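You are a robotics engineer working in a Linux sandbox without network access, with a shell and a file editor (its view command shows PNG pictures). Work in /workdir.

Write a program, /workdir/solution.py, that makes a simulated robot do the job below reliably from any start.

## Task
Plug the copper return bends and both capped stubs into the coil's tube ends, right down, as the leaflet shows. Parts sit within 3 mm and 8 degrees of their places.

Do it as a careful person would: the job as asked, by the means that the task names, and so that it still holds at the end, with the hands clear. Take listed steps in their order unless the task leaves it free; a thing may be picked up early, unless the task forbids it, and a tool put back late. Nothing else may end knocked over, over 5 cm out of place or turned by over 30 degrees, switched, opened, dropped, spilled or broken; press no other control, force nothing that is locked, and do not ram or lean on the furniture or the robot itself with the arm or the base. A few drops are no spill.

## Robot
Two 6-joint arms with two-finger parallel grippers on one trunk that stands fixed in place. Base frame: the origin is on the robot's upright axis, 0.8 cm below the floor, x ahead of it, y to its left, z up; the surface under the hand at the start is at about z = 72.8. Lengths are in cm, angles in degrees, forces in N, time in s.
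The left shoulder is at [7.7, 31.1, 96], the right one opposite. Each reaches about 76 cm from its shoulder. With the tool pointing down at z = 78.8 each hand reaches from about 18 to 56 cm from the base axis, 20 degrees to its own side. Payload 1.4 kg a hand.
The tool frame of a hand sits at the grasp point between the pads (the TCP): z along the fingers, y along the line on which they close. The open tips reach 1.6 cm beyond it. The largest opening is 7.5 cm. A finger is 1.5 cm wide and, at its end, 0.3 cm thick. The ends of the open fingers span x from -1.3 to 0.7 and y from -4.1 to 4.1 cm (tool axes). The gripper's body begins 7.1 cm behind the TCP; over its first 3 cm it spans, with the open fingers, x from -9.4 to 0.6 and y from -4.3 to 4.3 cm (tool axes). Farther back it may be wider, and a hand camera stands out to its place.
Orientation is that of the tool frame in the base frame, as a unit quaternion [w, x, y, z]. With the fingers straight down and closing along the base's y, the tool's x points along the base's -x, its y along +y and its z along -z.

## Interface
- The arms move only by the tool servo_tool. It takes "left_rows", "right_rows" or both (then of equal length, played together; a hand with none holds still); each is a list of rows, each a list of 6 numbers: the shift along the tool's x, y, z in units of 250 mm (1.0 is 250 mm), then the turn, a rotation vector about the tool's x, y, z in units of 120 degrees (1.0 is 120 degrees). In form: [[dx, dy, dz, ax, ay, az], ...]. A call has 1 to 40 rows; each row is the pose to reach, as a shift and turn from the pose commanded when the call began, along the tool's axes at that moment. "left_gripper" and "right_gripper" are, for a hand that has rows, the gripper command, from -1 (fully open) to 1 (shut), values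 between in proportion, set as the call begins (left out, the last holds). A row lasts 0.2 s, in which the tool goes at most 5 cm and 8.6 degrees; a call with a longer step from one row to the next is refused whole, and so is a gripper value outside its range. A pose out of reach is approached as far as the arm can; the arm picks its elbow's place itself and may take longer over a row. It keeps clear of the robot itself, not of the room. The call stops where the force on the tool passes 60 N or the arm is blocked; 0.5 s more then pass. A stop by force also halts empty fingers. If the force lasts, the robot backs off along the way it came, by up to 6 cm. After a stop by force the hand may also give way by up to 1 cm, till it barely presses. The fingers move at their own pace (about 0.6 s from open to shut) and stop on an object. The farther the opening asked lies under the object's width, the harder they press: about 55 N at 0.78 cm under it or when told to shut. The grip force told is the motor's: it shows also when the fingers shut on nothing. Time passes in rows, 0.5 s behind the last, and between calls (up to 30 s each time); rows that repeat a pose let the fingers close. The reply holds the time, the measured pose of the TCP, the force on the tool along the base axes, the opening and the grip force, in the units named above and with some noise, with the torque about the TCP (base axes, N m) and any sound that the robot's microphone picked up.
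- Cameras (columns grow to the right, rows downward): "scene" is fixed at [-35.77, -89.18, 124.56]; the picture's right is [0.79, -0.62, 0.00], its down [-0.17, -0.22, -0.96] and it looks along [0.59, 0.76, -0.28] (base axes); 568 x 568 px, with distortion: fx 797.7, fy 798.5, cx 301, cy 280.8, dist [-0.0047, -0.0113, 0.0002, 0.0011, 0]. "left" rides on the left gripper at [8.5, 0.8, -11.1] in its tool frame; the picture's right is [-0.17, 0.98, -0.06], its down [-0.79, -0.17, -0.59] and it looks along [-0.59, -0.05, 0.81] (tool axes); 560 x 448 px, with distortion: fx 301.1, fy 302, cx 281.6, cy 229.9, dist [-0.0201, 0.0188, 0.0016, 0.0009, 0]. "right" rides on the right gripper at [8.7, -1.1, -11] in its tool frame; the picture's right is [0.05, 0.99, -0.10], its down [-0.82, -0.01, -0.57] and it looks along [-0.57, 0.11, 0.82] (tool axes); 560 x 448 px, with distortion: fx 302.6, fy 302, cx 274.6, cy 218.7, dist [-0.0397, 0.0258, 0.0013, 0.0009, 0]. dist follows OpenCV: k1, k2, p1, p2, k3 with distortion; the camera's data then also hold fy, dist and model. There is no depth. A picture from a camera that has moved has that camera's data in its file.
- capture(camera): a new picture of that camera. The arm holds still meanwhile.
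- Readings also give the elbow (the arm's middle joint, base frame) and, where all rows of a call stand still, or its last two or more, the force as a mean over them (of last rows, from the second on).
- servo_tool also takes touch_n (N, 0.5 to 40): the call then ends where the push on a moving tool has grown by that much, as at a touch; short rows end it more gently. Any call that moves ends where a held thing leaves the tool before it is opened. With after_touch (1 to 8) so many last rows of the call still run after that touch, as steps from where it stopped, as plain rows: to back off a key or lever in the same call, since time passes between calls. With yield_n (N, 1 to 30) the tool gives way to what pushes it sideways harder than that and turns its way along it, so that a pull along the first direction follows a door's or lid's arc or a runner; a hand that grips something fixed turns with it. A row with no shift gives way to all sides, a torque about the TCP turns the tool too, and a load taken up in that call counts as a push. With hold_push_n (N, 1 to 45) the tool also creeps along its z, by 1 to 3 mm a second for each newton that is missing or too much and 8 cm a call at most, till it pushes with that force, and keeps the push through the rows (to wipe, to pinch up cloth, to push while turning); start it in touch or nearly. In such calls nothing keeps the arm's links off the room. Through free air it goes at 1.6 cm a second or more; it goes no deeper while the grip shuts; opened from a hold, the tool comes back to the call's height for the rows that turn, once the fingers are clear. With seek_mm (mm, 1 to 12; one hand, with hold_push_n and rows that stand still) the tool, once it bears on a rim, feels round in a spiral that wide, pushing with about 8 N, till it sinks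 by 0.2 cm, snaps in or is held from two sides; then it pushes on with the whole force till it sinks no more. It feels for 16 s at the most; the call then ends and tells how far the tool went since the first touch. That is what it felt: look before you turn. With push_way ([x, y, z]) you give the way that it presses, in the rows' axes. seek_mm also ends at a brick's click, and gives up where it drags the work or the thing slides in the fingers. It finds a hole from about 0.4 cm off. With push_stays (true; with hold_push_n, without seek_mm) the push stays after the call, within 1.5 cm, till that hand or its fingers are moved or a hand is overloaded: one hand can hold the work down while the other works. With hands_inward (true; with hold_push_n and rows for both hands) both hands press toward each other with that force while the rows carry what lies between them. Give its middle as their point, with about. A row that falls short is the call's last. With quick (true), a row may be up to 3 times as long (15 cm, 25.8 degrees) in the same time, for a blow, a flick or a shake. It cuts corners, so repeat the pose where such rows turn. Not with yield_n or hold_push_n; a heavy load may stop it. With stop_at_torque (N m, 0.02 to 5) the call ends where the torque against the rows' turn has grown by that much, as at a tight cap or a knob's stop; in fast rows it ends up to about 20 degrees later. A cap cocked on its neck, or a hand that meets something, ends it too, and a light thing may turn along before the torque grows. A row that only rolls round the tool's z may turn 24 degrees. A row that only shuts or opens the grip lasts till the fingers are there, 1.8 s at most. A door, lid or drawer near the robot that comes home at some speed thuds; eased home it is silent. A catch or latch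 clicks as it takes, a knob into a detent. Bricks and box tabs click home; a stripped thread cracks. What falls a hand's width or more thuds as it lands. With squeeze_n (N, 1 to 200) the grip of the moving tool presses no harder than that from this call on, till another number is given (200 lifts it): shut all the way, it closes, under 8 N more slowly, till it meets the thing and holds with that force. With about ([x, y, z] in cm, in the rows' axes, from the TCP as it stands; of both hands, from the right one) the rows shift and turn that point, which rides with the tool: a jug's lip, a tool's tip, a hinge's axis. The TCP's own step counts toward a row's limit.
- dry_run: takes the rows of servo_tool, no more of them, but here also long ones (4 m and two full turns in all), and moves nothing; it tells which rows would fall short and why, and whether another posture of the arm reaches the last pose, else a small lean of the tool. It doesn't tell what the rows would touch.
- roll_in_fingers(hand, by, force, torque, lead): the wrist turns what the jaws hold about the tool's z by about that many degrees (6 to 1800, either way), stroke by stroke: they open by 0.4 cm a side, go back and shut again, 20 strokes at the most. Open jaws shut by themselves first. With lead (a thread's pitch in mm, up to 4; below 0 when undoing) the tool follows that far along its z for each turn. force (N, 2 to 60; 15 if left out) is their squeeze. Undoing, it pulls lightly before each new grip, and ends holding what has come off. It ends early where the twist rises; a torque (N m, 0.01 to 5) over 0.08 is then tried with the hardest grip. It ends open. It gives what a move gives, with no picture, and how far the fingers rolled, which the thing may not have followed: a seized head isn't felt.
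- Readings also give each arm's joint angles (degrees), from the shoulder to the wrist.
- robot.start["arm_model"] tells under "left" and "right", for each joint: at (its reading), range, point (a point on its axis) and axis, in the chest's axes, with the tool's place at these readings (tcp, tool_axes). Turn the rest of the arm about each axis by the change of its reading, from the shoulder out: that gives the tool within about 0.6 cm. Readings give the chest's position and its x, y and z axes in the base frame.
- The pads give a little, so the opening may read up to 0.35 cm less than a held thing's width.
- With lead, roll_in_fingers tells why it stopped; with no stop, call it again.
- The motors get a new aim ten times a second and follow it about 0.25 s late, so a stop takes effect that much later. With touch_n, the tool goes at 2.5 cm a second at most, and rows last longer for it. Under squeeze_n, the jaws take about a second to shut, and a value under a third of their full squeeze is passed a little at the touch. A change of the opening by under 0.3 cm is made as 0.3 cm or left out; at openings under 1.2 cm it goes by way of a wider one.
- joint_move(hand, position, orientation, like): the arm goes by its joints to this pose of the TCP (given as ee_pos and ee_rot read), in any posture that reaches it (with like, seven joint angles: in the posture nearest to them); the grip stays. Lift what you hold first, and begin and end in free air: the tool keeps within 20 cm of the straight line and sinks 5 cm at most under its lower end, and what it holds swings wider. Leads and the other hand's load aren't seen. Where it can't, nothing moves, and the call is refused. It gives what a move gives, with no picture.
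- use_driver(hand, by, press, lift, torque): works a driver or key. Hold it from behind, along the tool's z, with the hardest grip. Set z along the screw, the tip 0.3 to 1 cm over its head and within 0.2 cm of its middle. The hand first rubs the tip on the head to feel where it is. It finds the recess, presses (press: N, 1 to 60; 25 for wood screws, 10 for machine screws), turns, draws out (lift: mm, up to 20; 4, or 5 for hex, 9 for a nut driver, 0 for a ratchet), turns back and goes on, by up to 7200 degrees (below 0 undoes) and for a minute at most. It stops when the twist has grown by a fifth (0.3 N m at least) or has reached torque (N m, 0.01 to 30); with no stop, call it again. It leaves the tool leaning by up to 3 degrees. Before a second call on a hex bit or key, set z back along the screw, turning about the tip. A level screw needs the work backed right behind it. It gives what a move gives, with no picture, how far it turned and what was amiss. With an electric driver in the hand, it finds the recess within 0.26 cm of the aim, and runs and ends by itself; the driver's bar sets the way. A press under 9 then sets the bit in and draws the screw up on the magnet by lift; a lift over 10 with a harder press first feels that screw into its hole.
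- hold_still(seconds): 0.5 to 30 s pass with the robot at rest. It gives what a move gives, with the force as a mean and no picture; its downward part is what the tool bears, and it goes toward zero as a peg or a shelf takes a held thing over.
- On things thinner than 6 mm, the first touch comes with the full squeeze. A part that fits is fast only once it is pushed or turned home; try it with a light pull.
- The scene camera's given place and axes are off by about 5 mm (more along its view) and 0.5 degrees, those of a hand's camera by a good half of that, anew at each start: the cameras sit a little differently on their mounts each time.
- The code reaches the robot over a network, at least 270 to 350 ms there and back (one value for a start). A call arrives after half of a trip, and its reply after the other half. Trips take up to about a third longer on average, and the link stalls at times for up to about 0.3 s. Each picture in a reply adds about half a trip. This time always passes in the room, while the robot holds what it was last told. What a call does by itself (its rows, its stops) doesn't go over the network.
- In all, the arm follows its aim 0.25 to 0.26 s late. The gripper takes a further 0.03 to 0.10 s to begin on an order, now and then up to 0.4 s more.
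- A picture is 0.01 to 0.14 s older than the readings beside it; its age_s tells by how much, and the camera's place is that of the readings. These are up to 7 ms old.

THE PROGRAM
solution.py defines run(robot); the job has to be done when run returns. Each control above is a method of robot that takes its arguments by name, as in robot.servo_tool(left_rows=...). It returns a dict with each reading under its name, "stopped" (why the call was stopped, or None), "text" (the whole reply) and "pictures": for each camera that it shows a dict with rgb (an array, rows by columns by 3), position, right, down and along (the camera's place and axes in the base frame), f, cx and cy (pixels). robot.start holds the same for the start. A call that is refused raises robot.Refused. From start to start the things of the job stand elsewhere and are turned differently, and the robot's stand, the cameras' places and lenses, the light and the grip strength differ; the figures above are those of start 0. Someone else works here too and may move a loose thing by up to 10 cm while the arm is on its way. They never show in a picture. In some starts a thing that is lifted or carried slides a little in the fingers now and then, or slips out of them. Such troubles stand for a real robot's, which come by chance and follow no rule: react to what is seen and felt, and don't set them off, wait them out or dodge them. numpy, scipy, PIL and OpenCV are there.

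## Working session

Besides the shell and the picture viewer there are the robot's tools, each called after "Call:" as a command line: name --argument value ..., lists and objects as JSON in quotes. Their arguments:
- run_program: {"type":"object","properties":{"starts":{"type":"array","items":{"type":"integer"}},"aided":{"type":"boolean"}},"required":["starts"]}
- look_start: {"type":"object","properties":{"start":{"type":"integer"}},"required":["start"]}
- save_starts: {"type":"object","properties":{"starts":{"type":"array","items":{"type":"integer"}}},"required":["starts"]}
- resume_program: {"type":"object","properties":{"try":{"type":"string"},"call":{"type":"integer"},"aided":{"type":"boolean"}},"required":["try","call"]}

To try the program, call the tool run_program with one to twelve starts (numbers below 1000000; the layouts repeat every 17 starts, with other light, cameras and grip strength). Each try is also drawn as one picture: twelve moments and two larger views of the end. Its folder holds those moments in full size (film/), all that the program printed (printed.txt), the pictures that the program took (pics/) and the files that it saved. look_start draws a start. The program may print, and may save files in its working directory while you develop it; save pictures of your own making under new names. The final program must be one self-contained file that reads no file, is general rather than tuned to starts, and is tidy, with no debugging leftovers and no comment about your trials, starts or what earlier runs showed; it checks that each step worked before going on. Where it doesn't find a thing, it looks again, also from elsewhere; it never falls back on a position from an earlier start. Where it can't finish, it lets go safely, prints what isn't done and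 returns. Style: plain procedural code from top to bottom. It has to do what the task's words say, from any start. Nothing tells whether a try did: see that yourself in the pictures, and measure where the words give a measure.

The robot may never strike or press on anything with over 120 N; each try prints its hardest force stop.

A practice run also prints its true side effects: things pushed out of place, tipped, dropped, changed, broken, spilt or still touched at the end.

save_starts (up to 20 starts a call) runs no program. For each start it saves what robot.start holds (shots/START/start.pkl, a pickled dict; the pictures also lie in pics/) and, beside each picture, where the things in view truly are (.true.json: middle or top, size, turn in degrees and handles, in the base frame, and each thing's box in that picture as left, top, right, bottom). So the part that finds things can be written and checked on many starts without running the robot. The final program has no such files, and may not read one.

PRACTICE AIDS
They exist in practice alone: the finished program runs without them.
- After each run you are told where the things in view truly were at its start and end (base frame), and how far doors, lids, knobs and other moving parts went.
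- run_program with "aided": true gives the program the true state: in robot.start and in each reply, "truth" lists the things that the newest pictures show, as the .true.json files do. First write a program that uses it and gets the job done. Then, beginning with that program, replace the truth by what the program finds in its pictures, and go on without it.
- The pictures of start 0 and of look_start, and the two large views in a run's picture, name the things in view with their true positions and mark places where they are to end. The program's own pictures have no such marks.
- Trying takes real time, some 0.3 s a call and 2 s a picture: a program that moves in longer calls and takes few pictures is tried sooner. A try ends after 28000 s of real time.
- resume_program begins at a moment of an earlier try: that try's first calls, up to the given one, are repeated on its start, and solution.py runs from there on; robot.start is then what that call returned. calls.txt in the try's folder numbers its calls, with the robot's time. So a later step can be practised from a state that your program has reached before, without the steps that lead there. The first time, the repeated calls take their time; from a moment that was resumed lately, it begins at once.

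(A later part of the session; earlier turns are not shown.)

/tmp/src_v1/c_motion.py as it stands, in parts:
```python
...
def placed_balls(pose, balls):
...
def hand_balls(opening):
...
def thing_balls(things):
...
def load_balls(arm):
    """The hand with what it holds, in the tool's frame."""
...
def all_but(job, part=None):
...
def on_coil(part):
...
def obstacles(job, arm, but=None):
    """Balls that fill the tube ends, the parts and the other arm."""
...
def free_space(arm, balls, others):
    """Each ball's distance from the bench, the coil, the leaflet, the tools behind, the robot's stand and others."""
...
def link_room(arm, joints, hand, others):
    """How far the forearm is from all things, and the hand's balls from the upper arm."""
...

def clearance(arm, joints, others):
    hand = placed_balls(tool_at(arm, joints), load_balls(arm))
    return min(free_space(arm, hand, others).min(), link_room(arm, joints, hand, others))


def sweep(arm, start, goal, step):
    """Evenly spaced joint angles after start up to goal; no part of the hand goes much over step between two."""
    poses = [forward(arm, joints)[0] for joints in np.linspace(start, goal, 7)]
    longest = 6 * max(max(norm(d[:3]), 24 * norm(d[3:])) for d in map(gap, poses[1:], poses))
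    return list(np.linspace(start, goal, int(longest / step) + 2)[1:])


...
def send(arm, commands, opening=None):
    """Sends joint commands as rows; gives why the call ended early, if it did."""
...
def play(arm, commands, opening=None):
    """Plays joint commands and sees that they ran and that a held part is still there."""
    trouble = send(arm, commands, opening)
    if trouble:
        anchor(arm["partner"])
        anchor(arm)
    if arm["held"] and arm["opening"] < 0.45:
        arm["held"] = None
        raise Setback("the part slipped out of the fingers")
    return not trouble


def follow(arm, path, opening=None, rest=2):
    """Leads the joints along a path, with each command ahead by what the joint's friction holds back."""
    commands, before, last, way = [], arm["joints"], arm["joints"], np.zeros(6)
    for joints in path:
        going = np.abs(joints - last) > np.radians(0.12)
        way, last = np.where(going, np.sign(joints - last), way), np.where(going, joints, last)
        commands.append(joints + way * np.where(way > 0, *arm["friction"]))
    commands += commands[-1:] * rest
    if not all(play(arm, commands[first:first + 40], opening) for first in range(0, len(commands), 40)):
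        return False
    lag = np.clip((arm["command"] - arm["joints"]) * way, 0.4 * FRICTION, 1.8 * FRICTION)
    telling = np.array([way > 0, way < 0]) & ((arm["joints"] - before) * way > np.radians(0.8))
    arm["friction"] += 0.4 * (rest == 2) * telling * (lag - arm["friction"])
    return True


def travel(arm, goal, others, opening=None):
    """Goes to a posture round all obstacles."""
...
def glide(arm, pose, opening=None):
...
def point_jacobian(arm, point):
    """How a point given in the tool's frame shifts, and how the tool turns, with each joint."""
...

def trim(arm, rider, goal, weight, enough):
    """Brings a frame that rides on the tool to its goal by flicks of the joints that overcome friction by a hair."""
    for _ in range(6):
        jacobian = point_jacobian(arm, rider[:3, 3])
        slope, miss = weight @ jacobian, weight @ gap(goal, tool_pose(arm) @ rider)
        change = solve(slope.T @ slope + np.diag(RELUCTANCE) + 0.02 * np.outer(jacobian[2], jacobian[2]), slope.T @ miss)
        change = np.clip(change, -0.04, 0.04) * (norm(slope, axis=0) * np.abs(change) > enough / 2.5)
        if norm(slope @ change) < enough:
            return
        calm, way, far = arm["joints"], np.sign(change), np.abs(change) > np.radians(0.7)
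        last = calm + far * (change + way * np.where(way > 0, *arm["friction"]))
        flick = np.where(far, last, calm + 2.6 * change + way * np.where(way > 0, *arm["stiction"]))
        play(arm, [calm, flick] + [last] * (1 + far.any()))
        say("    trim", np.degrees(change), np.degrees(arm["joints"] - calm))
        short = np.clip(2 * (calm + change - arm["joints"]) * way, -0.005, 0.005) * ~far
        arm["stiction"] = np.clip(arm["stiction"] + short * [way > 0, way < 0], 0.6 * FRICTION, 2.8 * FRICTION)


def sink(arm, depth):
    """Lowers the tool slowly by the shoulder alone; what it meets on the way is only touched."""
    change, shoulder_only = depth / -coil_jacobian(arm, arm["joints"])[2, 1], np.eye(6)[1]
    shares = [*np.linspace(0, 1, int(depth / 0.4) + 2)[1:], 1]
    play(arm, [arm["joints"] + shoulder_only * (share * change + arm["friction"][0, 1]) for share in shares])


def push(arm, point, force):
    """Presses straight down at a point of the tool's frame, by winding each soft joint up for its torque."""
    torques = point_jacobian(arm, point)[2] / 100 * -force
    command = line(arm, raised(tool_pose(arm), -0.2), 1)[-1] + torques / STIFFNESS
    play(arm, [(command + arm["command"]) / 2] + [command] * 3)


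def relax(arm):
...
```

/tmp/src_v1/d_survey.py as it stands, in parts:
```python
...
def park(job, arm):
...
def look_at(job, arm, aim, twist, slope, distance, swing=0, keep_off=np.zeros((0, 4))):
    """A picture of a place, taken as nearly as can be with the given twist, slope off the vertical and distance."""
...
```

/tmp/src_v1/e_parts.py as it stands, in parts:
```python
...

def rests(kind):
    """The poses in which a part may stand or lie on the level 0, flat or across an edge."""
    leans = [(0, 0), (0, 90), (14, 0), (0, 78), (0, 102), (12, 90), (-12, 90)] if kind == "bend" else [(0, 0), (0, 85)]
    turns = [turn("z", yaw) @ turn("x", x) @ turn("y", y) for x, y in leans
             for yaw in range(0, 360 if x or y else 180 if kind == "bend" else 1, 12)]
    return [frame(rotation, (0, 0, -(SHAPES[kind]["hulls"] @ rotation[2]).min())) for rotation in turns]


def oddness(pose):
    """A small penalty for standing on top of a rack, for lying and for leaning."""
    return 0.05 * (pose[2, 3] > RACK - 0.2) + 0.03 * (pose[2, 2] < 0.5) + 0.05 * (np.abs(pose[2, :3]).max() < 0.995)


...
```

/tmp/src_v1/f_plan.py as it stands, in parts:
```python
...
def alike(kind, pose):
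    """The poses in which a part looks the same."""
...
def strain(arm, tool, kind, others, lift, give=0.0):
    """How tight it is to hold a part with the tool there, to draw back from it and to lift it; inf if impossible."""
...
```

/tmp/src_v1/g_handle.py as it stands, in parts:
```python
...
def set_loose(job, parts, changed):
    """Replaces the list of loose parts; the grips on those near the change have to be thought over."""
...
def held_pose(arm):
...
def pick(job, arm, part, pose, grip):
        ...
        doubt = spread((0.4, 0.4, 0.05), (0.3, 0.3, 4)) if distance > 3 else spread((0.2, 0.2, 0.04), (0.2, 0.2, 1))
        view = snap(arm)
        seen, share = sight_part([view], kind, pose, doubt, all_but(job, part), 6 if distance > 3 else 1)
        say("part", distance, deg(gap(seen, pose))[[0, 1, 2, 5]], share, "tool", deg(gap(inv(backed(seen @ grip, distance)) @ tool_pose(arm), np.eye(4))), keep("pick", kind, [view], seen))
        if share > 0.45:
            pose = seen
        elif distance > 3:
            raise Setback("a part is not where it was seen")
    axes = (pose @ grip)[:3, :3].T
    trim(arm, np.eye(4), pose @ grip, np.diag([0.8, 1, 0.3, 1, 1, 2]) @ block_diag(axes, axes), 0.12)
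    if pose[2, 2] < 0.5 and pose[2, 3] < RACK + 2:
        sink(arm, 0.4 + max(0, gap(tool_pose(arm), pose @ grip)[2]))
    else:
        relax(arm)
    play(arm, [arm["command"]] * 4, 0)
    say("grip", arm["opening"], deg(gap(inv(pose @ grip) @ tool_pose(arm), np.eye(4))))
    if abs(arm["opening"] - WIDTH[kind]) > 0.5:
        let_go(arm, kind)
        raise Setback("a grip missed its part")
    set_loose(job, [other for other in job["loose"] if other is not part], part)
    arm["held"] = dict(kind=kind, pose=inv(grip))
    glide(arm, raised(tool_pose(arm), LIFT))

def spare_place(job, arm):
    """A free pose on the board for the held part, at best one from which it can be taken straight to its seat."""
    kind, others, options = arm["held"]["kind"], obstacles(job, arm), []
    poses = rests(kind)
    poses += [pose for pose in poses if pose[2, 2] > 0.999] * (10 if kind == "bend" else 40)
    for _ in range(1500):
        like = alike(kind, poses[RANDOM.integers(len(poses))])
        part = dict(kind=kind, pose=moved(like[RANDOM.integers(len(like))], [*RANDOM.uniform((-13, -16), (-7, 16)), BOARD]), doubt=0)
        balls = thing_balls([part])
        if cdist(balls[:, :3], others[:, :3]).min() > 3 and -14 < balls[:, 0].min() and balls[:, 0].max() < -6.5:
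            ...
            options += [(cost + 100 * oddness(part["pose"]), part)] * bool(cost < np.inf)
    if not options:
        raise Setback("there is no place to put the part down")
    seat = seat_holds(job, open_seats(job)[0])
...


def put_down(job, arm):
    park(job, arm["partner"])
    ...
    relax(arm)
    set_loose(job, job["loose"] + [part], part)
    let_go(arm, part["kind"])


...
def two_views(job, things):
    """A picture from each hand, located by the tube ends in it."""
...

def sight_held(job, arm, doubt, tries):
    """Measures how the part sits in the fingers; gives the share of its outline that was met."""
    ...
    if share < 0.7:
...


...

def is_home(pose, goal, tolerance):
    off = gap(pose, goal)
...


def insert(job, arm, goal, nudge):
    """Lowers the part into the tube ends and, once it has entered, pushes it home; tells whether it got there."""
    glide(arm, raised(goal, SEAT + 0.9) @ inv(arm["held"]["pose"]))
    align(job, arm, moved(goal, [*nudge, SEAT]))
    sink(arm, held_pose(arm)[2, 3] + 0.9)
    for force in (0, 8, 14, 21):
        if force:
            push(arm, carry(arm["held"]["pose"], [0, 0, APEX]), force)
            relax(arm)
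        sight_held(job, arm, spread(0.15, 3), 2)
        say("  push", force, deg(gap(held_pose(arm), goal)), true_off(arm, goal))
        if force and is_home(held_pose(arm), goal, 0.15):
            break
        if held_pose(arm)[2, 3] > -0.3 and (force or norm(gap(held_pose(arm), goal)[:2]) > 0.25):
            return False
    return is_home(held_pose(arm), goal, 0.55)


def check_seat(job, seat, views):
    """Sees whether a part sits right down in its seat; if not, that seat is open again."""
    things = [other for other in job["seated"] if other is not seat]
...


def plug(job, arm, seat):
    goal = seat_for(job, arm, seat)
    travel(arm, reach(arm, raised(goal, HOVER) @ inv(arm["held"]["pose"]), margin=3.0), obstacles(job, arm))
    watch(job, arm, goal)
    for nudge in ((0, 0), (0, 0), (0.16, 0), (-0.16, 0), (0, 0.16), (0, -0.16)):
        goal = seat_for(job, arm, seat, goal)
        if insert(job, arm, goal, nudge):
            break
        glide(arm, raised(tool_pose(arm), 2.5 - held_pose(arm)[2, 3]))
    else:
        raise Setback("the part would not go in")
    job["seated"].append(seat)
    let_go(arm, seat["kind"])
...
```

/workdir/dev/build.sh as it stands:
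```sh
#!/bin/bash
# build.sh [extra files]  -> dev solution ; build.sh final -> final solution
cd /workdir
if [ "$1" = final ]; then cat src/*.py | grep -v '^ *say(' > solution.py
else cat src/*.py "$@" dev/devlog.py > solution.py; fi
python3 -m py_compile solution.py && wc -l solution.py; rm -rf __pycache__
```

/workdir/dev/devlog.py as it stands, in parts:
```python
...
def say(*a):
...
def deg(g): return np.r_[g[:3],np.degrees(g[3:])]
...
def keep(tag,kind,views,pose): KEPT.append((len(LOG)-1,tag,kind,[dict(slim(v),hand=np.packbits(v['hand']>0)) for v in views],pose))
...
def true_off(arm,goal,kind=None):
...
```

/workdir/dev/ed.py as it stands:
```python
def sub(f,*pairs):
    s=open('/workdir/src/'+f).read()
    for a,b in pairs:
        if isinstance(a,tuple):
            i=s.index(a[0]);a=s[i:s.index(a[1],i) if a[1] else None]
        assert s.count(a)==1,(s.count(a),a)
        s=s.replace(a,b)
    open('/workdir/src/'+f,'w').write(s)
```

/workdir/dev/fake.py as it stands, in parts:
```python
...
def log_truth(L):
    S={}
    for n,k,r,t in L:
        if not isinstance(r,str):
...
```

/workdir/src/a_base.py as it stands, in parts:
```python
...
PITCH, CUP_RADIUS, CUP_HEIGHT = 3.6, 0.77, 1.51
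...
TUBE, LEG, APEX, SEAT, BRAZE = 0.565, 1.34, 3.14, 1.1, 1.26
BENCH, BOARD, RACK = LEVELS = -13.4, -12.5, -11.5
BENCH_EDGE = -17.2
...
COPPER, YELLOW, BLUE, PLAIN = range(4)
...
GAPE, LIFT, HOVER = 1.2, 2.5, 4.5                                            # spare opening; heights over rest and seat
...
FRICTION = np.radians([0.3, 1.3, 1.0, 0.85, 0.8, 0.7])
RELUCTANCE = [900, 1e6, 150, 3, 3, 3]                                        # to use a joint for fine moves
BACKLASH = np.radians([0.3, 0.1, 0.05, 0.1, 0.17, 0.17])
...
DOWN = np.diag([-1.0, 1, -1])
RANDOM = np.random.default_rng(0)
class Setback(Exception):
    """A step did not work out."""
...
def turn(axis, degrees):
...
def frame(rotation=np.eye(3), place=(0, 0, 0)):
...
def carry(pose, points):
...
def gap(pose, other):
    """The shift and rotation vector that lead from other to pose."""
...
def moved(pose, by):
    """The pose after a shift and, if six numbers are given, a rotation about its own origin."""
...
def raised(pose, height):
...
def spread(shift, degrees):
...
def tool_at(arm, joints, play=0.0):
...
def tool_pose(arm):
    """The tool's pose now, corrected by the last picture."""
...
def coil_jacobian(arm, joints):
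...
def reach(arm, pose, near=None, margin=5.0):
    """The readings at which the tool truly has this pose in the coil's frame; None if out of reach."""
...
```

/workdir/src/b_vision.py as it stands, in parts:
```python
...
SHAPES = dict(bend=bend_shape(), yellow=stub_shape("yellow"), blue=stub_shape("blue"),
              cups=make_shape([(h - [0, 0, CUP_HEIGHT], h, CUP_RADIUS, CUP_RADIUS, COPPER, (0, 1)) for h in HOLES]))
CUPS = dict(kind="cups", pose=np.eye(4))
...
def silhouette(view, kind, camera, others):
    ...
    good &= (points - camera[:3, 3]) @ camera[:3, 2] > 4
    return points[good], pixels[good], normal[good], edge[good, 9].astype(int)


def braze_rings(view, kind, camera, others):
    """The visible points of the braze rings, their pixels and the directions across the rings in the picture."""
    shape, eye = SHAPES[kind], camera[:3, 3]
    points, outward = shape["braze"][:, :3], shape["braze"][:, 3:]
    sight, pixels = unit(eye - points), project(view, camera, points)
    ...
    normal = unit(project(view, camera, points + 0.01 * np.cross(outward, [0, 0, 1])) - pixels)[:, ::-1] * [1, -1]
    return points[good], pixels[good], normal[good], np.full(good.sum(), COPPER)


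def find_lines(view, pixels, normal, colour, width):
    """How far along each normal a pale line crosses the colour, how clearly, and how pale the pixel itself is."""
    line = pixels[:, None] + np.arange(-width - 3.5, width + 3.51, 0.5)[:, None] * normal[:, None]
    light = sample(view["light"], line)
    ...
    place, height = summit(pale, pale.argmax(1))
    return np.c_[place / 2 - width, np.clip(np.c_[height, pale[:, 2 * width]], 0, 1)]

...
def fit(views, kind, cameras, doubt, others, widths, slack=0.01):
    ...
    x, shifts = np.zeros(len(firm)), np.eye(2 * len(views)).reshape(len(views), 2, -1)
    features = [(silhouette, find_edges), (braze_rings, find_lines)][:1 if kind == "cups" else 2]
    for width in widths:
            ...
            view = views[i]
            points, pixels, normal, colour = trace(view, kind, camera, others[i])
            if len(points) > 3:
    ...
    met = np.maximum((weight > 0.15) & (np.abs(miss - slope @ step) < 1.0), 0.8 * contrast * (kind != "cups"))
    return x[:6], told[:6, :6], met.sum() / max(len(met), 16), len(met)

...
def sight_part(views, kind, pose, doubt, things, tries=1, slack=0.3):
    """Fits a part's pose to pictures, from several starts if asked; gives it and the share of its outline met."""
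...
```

```bash
cd /workdir && cat > /tmp/e.py <<'E'
import sys;sys.path.insert(0,'dev')
from ed import sub
sub('c_motion.py',
(("def clearance(","def sweep"),'''def clearance(arm, joints, others):
    """How far the arm is from all things and, when it carries a part, from leaving the bench."""
    tool = tool_at(arm, joints)
    hand = placed_balls(tool, load_balls(arm))
    return min(free_space(arm, hand, others).min(), link_room(arm, joints, hand, others),
               tool[0, 3] - BENCH_EDGE if arm["held"] else np.inf)


'''),
("    trouble = send(arm, commands, opening)","    trouble = send(arm, sweep(arm, arm[\"command\"], commands[0], 9) + commands[1:], opening)"),
("commands[first:first + 40], opening) for first in range(0, len(commands), 40)):\n        return False\n",
 "commands[first:first + 36], opening) for first in range(0, len(commands), 36)):\n        return False\n    if np.abs(arm[\"joints\"] - path[-1]).max() > 0.15:\n        relax(arm)\n        return False\n"),
("def trim(arm, rider, goal, weight, enough):","def trim(arm, rider, goal, weight, enough, flicks):"),
("    for _ in range(6):\n        jacobian = point","    for _ in range(flicks):\n        jacobian = point"),
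(("def sink(","def push"),'''def bow(arm, angle, rows=1):
    """Lowers the tool by the shoulder alone; what it meets on the way is only touched."""
    shares = [*np.linspace(0, 1, rows + 1)[1:], 1]
    play(arm, [arm["joints"] + np.eye(6)[1] * (share * angle + arm["friction"][0, 1]) for share in shares])


'''))
sub('e_parts.py',
("def rests(kind):",'''def resting(kind, rotation):
    return frame(rotation, (0, 0, -(SHAPES[kind]["hulls"] @ rotation[2]).min()))


def rests(kind):'''),
(("    turns = [turn(\"z\", yaw)","def oddness"),'''    return [resting(kind, turn("z", yaw) @ turn("x", x) @ turn("y", y)) for x, y in leans
            for yaw in range(0, 360 if x or y else 180 if kind == "bend" else 1, 12)]


'''))
sub('g_handle.py',
(("    axes = (pose @ grip)[:3, :3].T","    play(arm, [arm[\"command\"]] * 4, 0)"),'''    if pose[2, 2] > 0.5 or on_coil(part):
        axes = block_diag(*[(pose @ grip)[:3, :3].T] * 2)
        trim(arm, np.eye(4), pose @ grip, np.diag([0.6, 1, 0.3, 1, 1, 2]) @ axes, 0.14, 3)
    else:
        bow(arm, TOUCH)
    relax(arm)
'''),
(("    poses = rests(kind)","    if not options:"),'''    steady = [pose for pose in rests(kind) if oddness(raised(pose, BOARD)) < 0.04]
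    for trial in range(2500):
        if trial < 1000:
            like = alike(kind, steady[RANDOM.integers(len(steady)) * (kind == "bend" or trial % 2)])
            pose = like[RANDOM.integers(len(like))]
        elif len(options) < 3:          # the hand cannot set it down flat, so it may tip over the last bit
            tool = turn("z", RANDOM.uniform(0, 360)) @ turn("y", RANDOM.uniform(-30, 30)) @ DOWN
            pose = raised(resting(kind, tool @ arm["held"]["pose"][:3, :3]), trial / 1000 - 1)
        else:
            break
        part = dict(kind=kind, pose=moved(pose, [*RANDOM.uniform((-13, -16), (-7, 16)), BOARD]), doubt=0)
        balls = thing_balls([part])
        if cdist(balls[:, :3], others[:, :3]).min() > 3 and -13 < balls[:, 0].min() and balls[:, 0].max() < -6.5:
            cost = strain(arm, part["pose"] @ inv(arm["held"]["pose"]), kind, others, LIFT, 0.3)
            options += [(cost + 100 * oddness(part["pose"]), part)] * bool(cost < np.inf)
'''),
(("def put_down(","    set_loose(job, job[\"loose\"] + [part]"),'''def lift_off(arm):
    """Takes the held part straight up from the tube ends, if it is down there."""
    x, y, z = held_pose(arm)[:3, 3]
    if abs(x) < 5 and abs(y) < 17 and z < HOVER - SEAT - 1:
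        glide(arm, raised(tool_pose(arm), HOVER - SEAT - z))


def put_down(job, arm):
    park(job, arm["partner"])
    lift_off(arm)
    part = spare_place(job, arm)
    tool = part["pose"] @ inv(arm["held"]["pose"])
    say("PUT", part["pose"][:3, 3], part["pose"][2, 2])
    travel(arm, reach(arm, raised(tool, LIFT), margin=3.0), obstacles(job, arm))
    glide(arm, raised(tool, 0.15))
    bow(arm, TOUCH)
    relax(arm)
'''),
(("def sight_held(","def is_home"),'''def sight_held(job, arm, anew=False):
    """Measures how the part sits in the fingers, anew or from how it sat before; tells whether it was made out."""
    kind, seated, axes = arm["held"]["kind"], job["seated"], block_diag(*[tool_pose(arm)[:3, :3]] * 2)
    views = two_views(job, seated + [dict(kind=kind, pose=held_pose(arm))])
    doubt = axes @ spread((0.5, 0.2, 0.5), (5, 10, 5)) @ axes.T if anew else spread(0.1, 1.5)
    pose, share = sight_part(views, kind, held_pose(arm), doubt, seated, 24 if anew else 1)
    if anew and share < 0.7:
        pose, share = sight_part(views, kind, pose, spread(0.8, 30), seated, 80)
    say("held", deg(gap(pose, held_pose(arm))), share, [v["seen"] for v in views], keep("held", kind, views, pose))
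    if share > 0.55:
        arm["held"]["pose"] = inv(tool_pose(arm)) @ pose
    return share > 0.55


def seat_for(job, arm, seat, near):
    """That like pose of the seat which suits the grip as it is now, at best one near the given pose."""
    others, poses = thing_balls([CUPS] + all_but(job)), alike(seat["kind"], seat["pose"])
    costs = [strain(arm, pose @ inv(arm["held"]["pose"]), seat["kind"], others, HOVER, 0.3)
             + (0 if near is None else 8 * norm(gap(pose, near)[3:])) for pose in poses]
    if min(costs) == np.inf:
        raise Setback("the part sits badly in the fingers")
    return poses[np.argmin(costs)]


def hover(job, arm, seat, goal):
    """Holds the part over its seat and measures it there, helped by the other hand's camera; gives its goal."""
    goal, measured = seat_for(job, arm, seat, goal), False
    for slope, swing in ((68, 0), (60, 20), (60, -20), (45, 30), (45, -30)):
        off = gap(held_pose(arm), raised(goal, HOVER))
        if norm(off[:3]) > 2.5 or norm(off[3:]) > 0.2:
            park(job, arm["partner"])
            travel(arm, reach(arm, raised(goal, HOVER) @ inv(arm["held"]["pose"]), margin=2.5), obstacles(job, arm))
        elif measured:
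            return goal
        hand = placed_balls(goal @ inv(arm["held"]["pose"]), hand_balls(3))
        view = look_at(job, arm["partner"], goal[:3, 3] + [0, 0, 3], 0, slope, 25, swing, hand)
        measured = view and sight_held(job, arm, anew=True)
        goal = seat_for(job, arm, seat, goal)
    raise Setback("the held part could not be measured")


def align(job, arm, goal):
    """Sets the part's ends on the line along which the shoulder will lower them onto the goal."""
    for _ in range(4):
        sight_held(job, arm)
        rider = arm["held"]["pose"]
        x, y, z = point_jacobian(arm, rider[:3, 3])[:3, 1]
        weight = block_diag([[1, 0, -x / z], [0, 1, -y / z]], [0, 0, PITCH / 2 * (arm["held"]["kind"] == "bend")])
        say("  off", weight @ gap(held_pose(arm), goal), deg(gap(held_pose(arm), goal))[2:5])
        if norm(weight @ gap(goal, held_pose(arm))) < 0.09:
            return
        trim(arm, rider, goal, weight, 0.055, 5)


'''),
(("def insert(","def check_seat"),'''def insert(job, arm, goal, nudge):
    """Lowers the part onto the tube ends and pushes it home; tells whether it went in."""
    glide(arm, raised(goal, SEAT + 0.9) @ inv(arm["held"]["pose"]))
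    align(job, arm, moved(goal, [*nudge, SEAT]))
    bow(arm, (held_pose(arm)[2, 3] + 0.9) / -coil_jacobian(arm, arm["joints"])[2, 1], 5)
    for force in (0, 8, 14, 21):
        if force:
            push(arm, carry(arm["held"]["pose"], [0, 0, APEX]), force)
            relax(arm)
        sight_held(job, arm)
        off = gap(held_pose(arm), goal)
        say("  push", force, deg(off), true_off(arm, goal))
        if norm(off[:2]) > 0.7 or (off[2] > SEAT - 0.3 and (force or norm(off[:2]) > 0.25)):
            return False
        if force and off[2] < 0.18:
            break
    return True


'''),
(("def plug(","    else:\n        raise Setback(\"the part would not go in\")"),'''def plug(job, arm, seat):
    goal = None
    for nudge in ((0, 0), (0, 0), (0.16, 0), (-0.16, 0), (0, 0.16), (0, -0.16)):
        goal = hover(job, arm, seat, goal)
        if insert(job, arm, goal, nudge):
            break
        lift_off(arm)
'''))
sub('a_base.py',("RELUCTANCE =","TOUCH = np.radians(0.6)                                                      # a bow of the shoulder that only touches\nRELUCTANCE ="))
E
python3 /tmp/e.py; cat dev/p24.sh dev/t24.py; cat dev/p28.sh; cat dev/t28.py
```

```text
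R=$(ls runs/01[234]_*/views.pkl | cut -d/ -f2); echo $R | xargs -n 8 -P2 sh -c 'OMP_NUM_THREADS=1 python3 dev/t24.py "$@" > /tmp/o_$1.txt 2>&1' _; cat /tmp/o_*.txt | sed 's/  */ /g; s/\b0\././g'; rm /tmp/o_*
import sys,time;sys.path.insert(0,'dev')
import fake
from fake import *
for run in sys.argv[1:]:
    V,A,T=load_survey(run);G=[];fake.say=lambda *a:G.append(a);t0=time.time()
    F=find_parts(V,(-21,-42),(9,42),[]);E=[];O=[]
    if len(F)<9: F+=find_parts(V,(-21,-42),(9,42),F);say('second')
    pickle.dump(F,open(f'runs/{run}/parts.pkl','wb'))
    for f in F:
        m=carry(f['pose'],[0,0,1.85 if f['kind']=='bend' else 3.45]);t=min(T,key=lambda t:norm(t['mid']-m));e=m-t['mid'];tl=np.degrees(np.arccos(min(1,f['pose'][2,2])));t['hit']=norm(e)<2 or t.get('hit')
        y=f['pose'][:3,1];dy=(np.degrees(np.arctan2(-y[0],y[1]))-t['yaw']+90)%180-90 if f['kind']=='bend' else 0;E.append(np.r_[e,f.get('score',1),f.get('share',1)])
        if norm(e)>.6 or abs(tl-t['tilt'])>5 or abs(dy)>5 or f['kind']!=t['kind']: O.append(('  ',f['kind'],t['mid'].round(),'err',e.round(1),'tilt',int(tl),t['tilt'],'dyaw',int(dy),E[-1][3:]))
    say('==',run[9:],len(F),'fits',len(G),'t',int(time.time()-t0),'extra',*[np.r_[g[2],-g[4],g[3][:2].round()] for g in G if g[0]=='extra'][:2],'min',np.min(E,0)[3:])
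    for t in T:
        if not t.get('hit'): O.append(('   MISSED',t['kind'],t['mid'].round(),t['tilt'],np.array([(g[2],g[4]) for g in G if norm(g[3]-t['mid'])<2][:2]).ravel()))
    for o in O[:3]: say(*o)
R=$(ls runs/01[234]_*/views.pkl | cut -d/ -f2); echo $R | xargs -n 8 -P2 sh -c 'OMP_NUM_THREADS=1 python3 dev/t28.py "$@" > /tmp/o_$1.txt 2>&1' _; cat /tmp/o_*.txt | sed 's/  */ /g; s/\b0\././g'; rm /tmp/o_*
import sys,time,traceback;sys.path.insert(0,'dev')
import fake
from fake import *
N=[0,0]
def send(arm,commands,opening=None):
    arm['joints']=arm['command']=commands[-1];N[0]+=1;N[1]+=len(commands)
    if opening is not None: arm['opening']=max(opening,WIDTH[open_seats(job)[0]['kind']] if open_seats(job) else 0)
def follow(arm,path,opening=None,rest=2):
    send(arm,path,opening)
    if arm['held']: X.append(min(tool_at(arm,q)[0,3] for q in path[len(path)//5:]))
    return True
fake.send=send;fake.follow=follow;fake.snap=lambda a:dict(camera=tool_pose(a)@camera_mount(a))
fake.sight_part=lambda v,k,p,*a,**kw:(p,1.);fake.keep=fake.true_off=lambda *a:None;fake.survey=lambda j:None;fake.silhouette=lambda *a:[[]]
def two(job,things):
    if any(a['held'] for a in job['arms']):
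        p=things[-1]['pose'][:3,3];e=[(tool_pose(a)@camera_mount(a))[:3,3]-p for a in job['arms']];AN[len(job['seated'])]=(int(np.degrees(np.arccos(unit(e[0])@unit(e[1])))),int(max(map(norm,e))))
    return []
fake.two_views=two;fake.trim=lambda *a:None;fake.sink=lambda a,d:send(a,line(a,raised(tool_pose(a),-d),1));fake.push=lambda a,p,f:fake.sink(a,.2)
for run in sys.argv[1:]:
    A=pickle.load(open(f'runs/{run}/views.pkl','rb'))[1];arms=[A['left'],A['right']];G=[];fake.say=lambda *a:G.append(a);t0=time.time();arms[0]['partner'],arms[1]['partner']=arms[::-1]
    job=dict(arms=arms,loose=pickle.load(open(f'runs/{run}/parts.pkl','rb')),seated=[],seats=[seat_of(s) for s in STEPS]);N[:]=0,0;AN={};X=[]
    for i in range(4):
        try: work(job,i);finish(job);break
        except Setback as e: print('  ',len(job['seated']),e,[f.name for f in traceback.extract_tb(e.__traceback__)][2:],[g[3:7] for g in G if g[0]=='PLAN'][-1])
    print(run[9:],len(job['seated']),int(time.time()-t0),'s',N,'angles',[a for a,d in AN.values()],'far',max(d for a,d in AN.values()),'x',int(min(X)))
```

```bash
cd /workdir && cat > /tmp/e.py <<'E'
import sys;sys.path.insert(0,'dev')
from ed import sub
sub('g_handle.py',
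(("def seat_for(","    if min(costs)"),'''def seat_for(job, arm, seat):
    """That like pose of the seat which suits the grip as it is now; once over the seat, one that is little turned."""
    others, poses, now = thing_balls([CUPS] + all_but(job)), alike(seat["kind"], seat["pose"]), held_pose(arm)
    costs = [strain(arm, pose @ inv(arm["held"]["pose"]), seat["kind"], others, HOVER, 0.3)
             + 8 * norm(gap(pose, now)[3:]) * (now[2, 3] > 0) for pose in poses]
'''),
("def hover(job, arm, seat, goal):","def hover(job, arm, seat):"),
("goal, measured = seat_for(job, arm, seat, goal), False","goal, measured = seat_for(job, arm, seat), False"),
("        goal = seat_for(job, arm, seat, goal)\n","        goal = seat_for(job, arm, seat)\n"),
("    goal = None\n    for nudge","    for nudge"),
("        goal = hover(job, arm, seat, goal)\n        if insert(job, arm, goal, nudge):","        if insert(job, arm, hover(job, arm, seat), nudge):"))
E
python3 /tmp/e.py; sed -i 's/find_parts(V,(-21,-42),(9,42),/find_parts(V,/g' dev/t24.py
sed -i 's/fake.sink=lambda a,d:send(a,line(a,raised(tool_pose(a),-d),1));fake.push=lambda a,p,f:fake.sink(a,.2)/fake.bow=lambda a,d,n=1:send(a,[a["joints"]+np.eye(6)[1]*d]);fake.push=lambda a,p,f:send(a,line(a,raised(tool_pose(a),-.2),1));fake.align=lambda j,a,g:send(a,[line(a,g@inv(a["held"]["pose"]),1)[-1]])/' dev/t28.py
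sed -i 's/for n,k,r,t in L:$/for n,k,r,t in L[:66]:/' dev/fake.py
timeout 570 bash dev/p24.sh
```

```text
== 0 9 fits 148 t 27 extra min [1. .82]
== 10 9 fits 109 t 17 extra min [1. .65]
== 11 9 fits 150 t 27 extra min [1. .75]
second
== 12 8 fits 178 t 24 extra min [1. .63]
 bend [ 4. -30. -12.] err [-.1 -.1 -.4] tilt 90 99 dyaw 1 [1. .63]
 MISSED bend [ -5. -30. -11.] 13 [.44 .29 .44 .46]
== 13 9 fits 104 t 19 extra min [1. .77]
== 2 9 fits 87 t 15 extra min [1. .72]
== 3 9 fits 118 t 21 extra min [1. .73]
== 4 9 fits 143 t 26 extra min [1. .78]
second
== 6 8 fits 212 t 34 extra min [1. .77]
 MISSED bend [ . 29. -11.] 14 [.63 .4 .61 .54]
== 8 9 fits 140 t 23 extra min [1. .75]
second
== 9 9 fits 142 t 28 extra min [1. .55]
== 1 9 fits 67 t 16 extra min [1. .78]
== 15 9 fits 105 t 19 extra min [1. .77]
== 16 9 fits 89 t 18 extra min [1. .76]
== 5 9 fits 106 t 21 extra min [1. .78]
== 10 9 fits 86 t 26 extra min [1. .65]
== 14 9 fits 61 t 24 extra min [1. .79]
== 4 9 fits 113 t 32 extra min [1. .82]
== 7 9 fits 142 t 38 extra min [1. .79]
```

```bash
cd /workdir && cat > /tmp/e.py <<'E'
import sys;sys.path.insert(0,'dev')
from ed import sub
sub('b_vision.py',
("    return points[good], pixels[good], normal[good], np.full(good.sum(), COPPER)\n","    return points[good], pixels[good], normal[good]\n"),
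(("def find_lines(","    line = pixels"),'''def find_rings(view, pixels, normal, width):
    """How far along each normal a pale line crosses the copper, and how clearly."""
'''),
("np.c_[place / 2 - width, np.clip(np.c_[height, pale[:, 2 * width]], 0, 1)]","np.c_[place / 2 - width, np.clip(height, 0, 1), np.full(len(line), np.nan)]"),
("(braze_rings, find_lines)","(braze_rings, find_rings)"),
("            points, pixels, normal, colour = trace(","            points, pixels, normal, *colour = trace("),
("normal, colour, width)\n                rows.append","normal, *colour, width)\n                rows.append"),
("    return x[:6], told","    met = met[np.isfinite(met)]\n    return x[:6], told"),
("    shape, eye = SHAPES[kind], camera[:3, 3]\n","    shape, eye = SHAPES[kind], camera[:3, 3]\n"),
)
E
python3 /tmp/e.py; export OMP_NUM_THREADS=1; python3 dev/t24.py 012_start12 012_start9 > /tmp/o1 & python3 dev/t24.py 012_start6 012_start10 014_start10 > /tmp/o2; wait; cat /tmp/o1 /tmp/o2 | dev/sq;N=20 python3 dev/t34.py 014_start14 014_start10 > /tmp/o1 & N=20 python3 dev/t34.py 014_start7 014_start4 > /tmp/o2; wait; cat /tmp/o1 /tmp/o2 | dev/sq
```

```text
== 12 9 fits 89 t 15 extra min [1. .72]
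 bend [4. -30. -12.] err [-.1 -.1 -.4] tilt 90 99 dyaw 1 [1. .72]
== 9 9 fits 71 t 17 extra min [1. .65]
== 6 9 fits 106 t 20 extra min [1. .8]
== 10 9 fits 109 t 18 extra min [1. .67]
== 10 9 fits 86 t 27 extra min [1. .7]
1.0 68 84.14129137992859
1.0 72 88.91834688186646
```

```bash
cd /workdir && export OMP_NUM_THREADS=1; python3 dev/t28.py 012_start12 012_start9 > /tmp/o1 2>&1 & python3 dev/t28.py 012_start6 014_start10 > /tmp/o2 2>&1; wait; cat /tmp/o1 /tmp/o2 | dev/sq; dev/build.sh; df -h /workdir | tail -1; du -sh runs/014_start7 runs/014_start7/*
```

```text
12 9 18 s [169, 1247] angles [90, 105, 97, 103, 116, 103, 35, 71, 72] far 36 x -14
9 9 15 s [171, 1266] angles [89, 91, 95, 91, 93, 80, 47, 59, 68] far 36 x -14
6 9 18 s [173, 1305] angles [98, 108, 49, 101, 100, 85, 31, 68, 73] far 35 x -13
10 9 15 s [172, 1227] angles [112, 72, 111, 106, 107, 98, 134, 70, 75] far 36 x -15
1630 solution.py
/dev/vda        252G  6.6G   75G   9% /
569M	runs/014_start7
```

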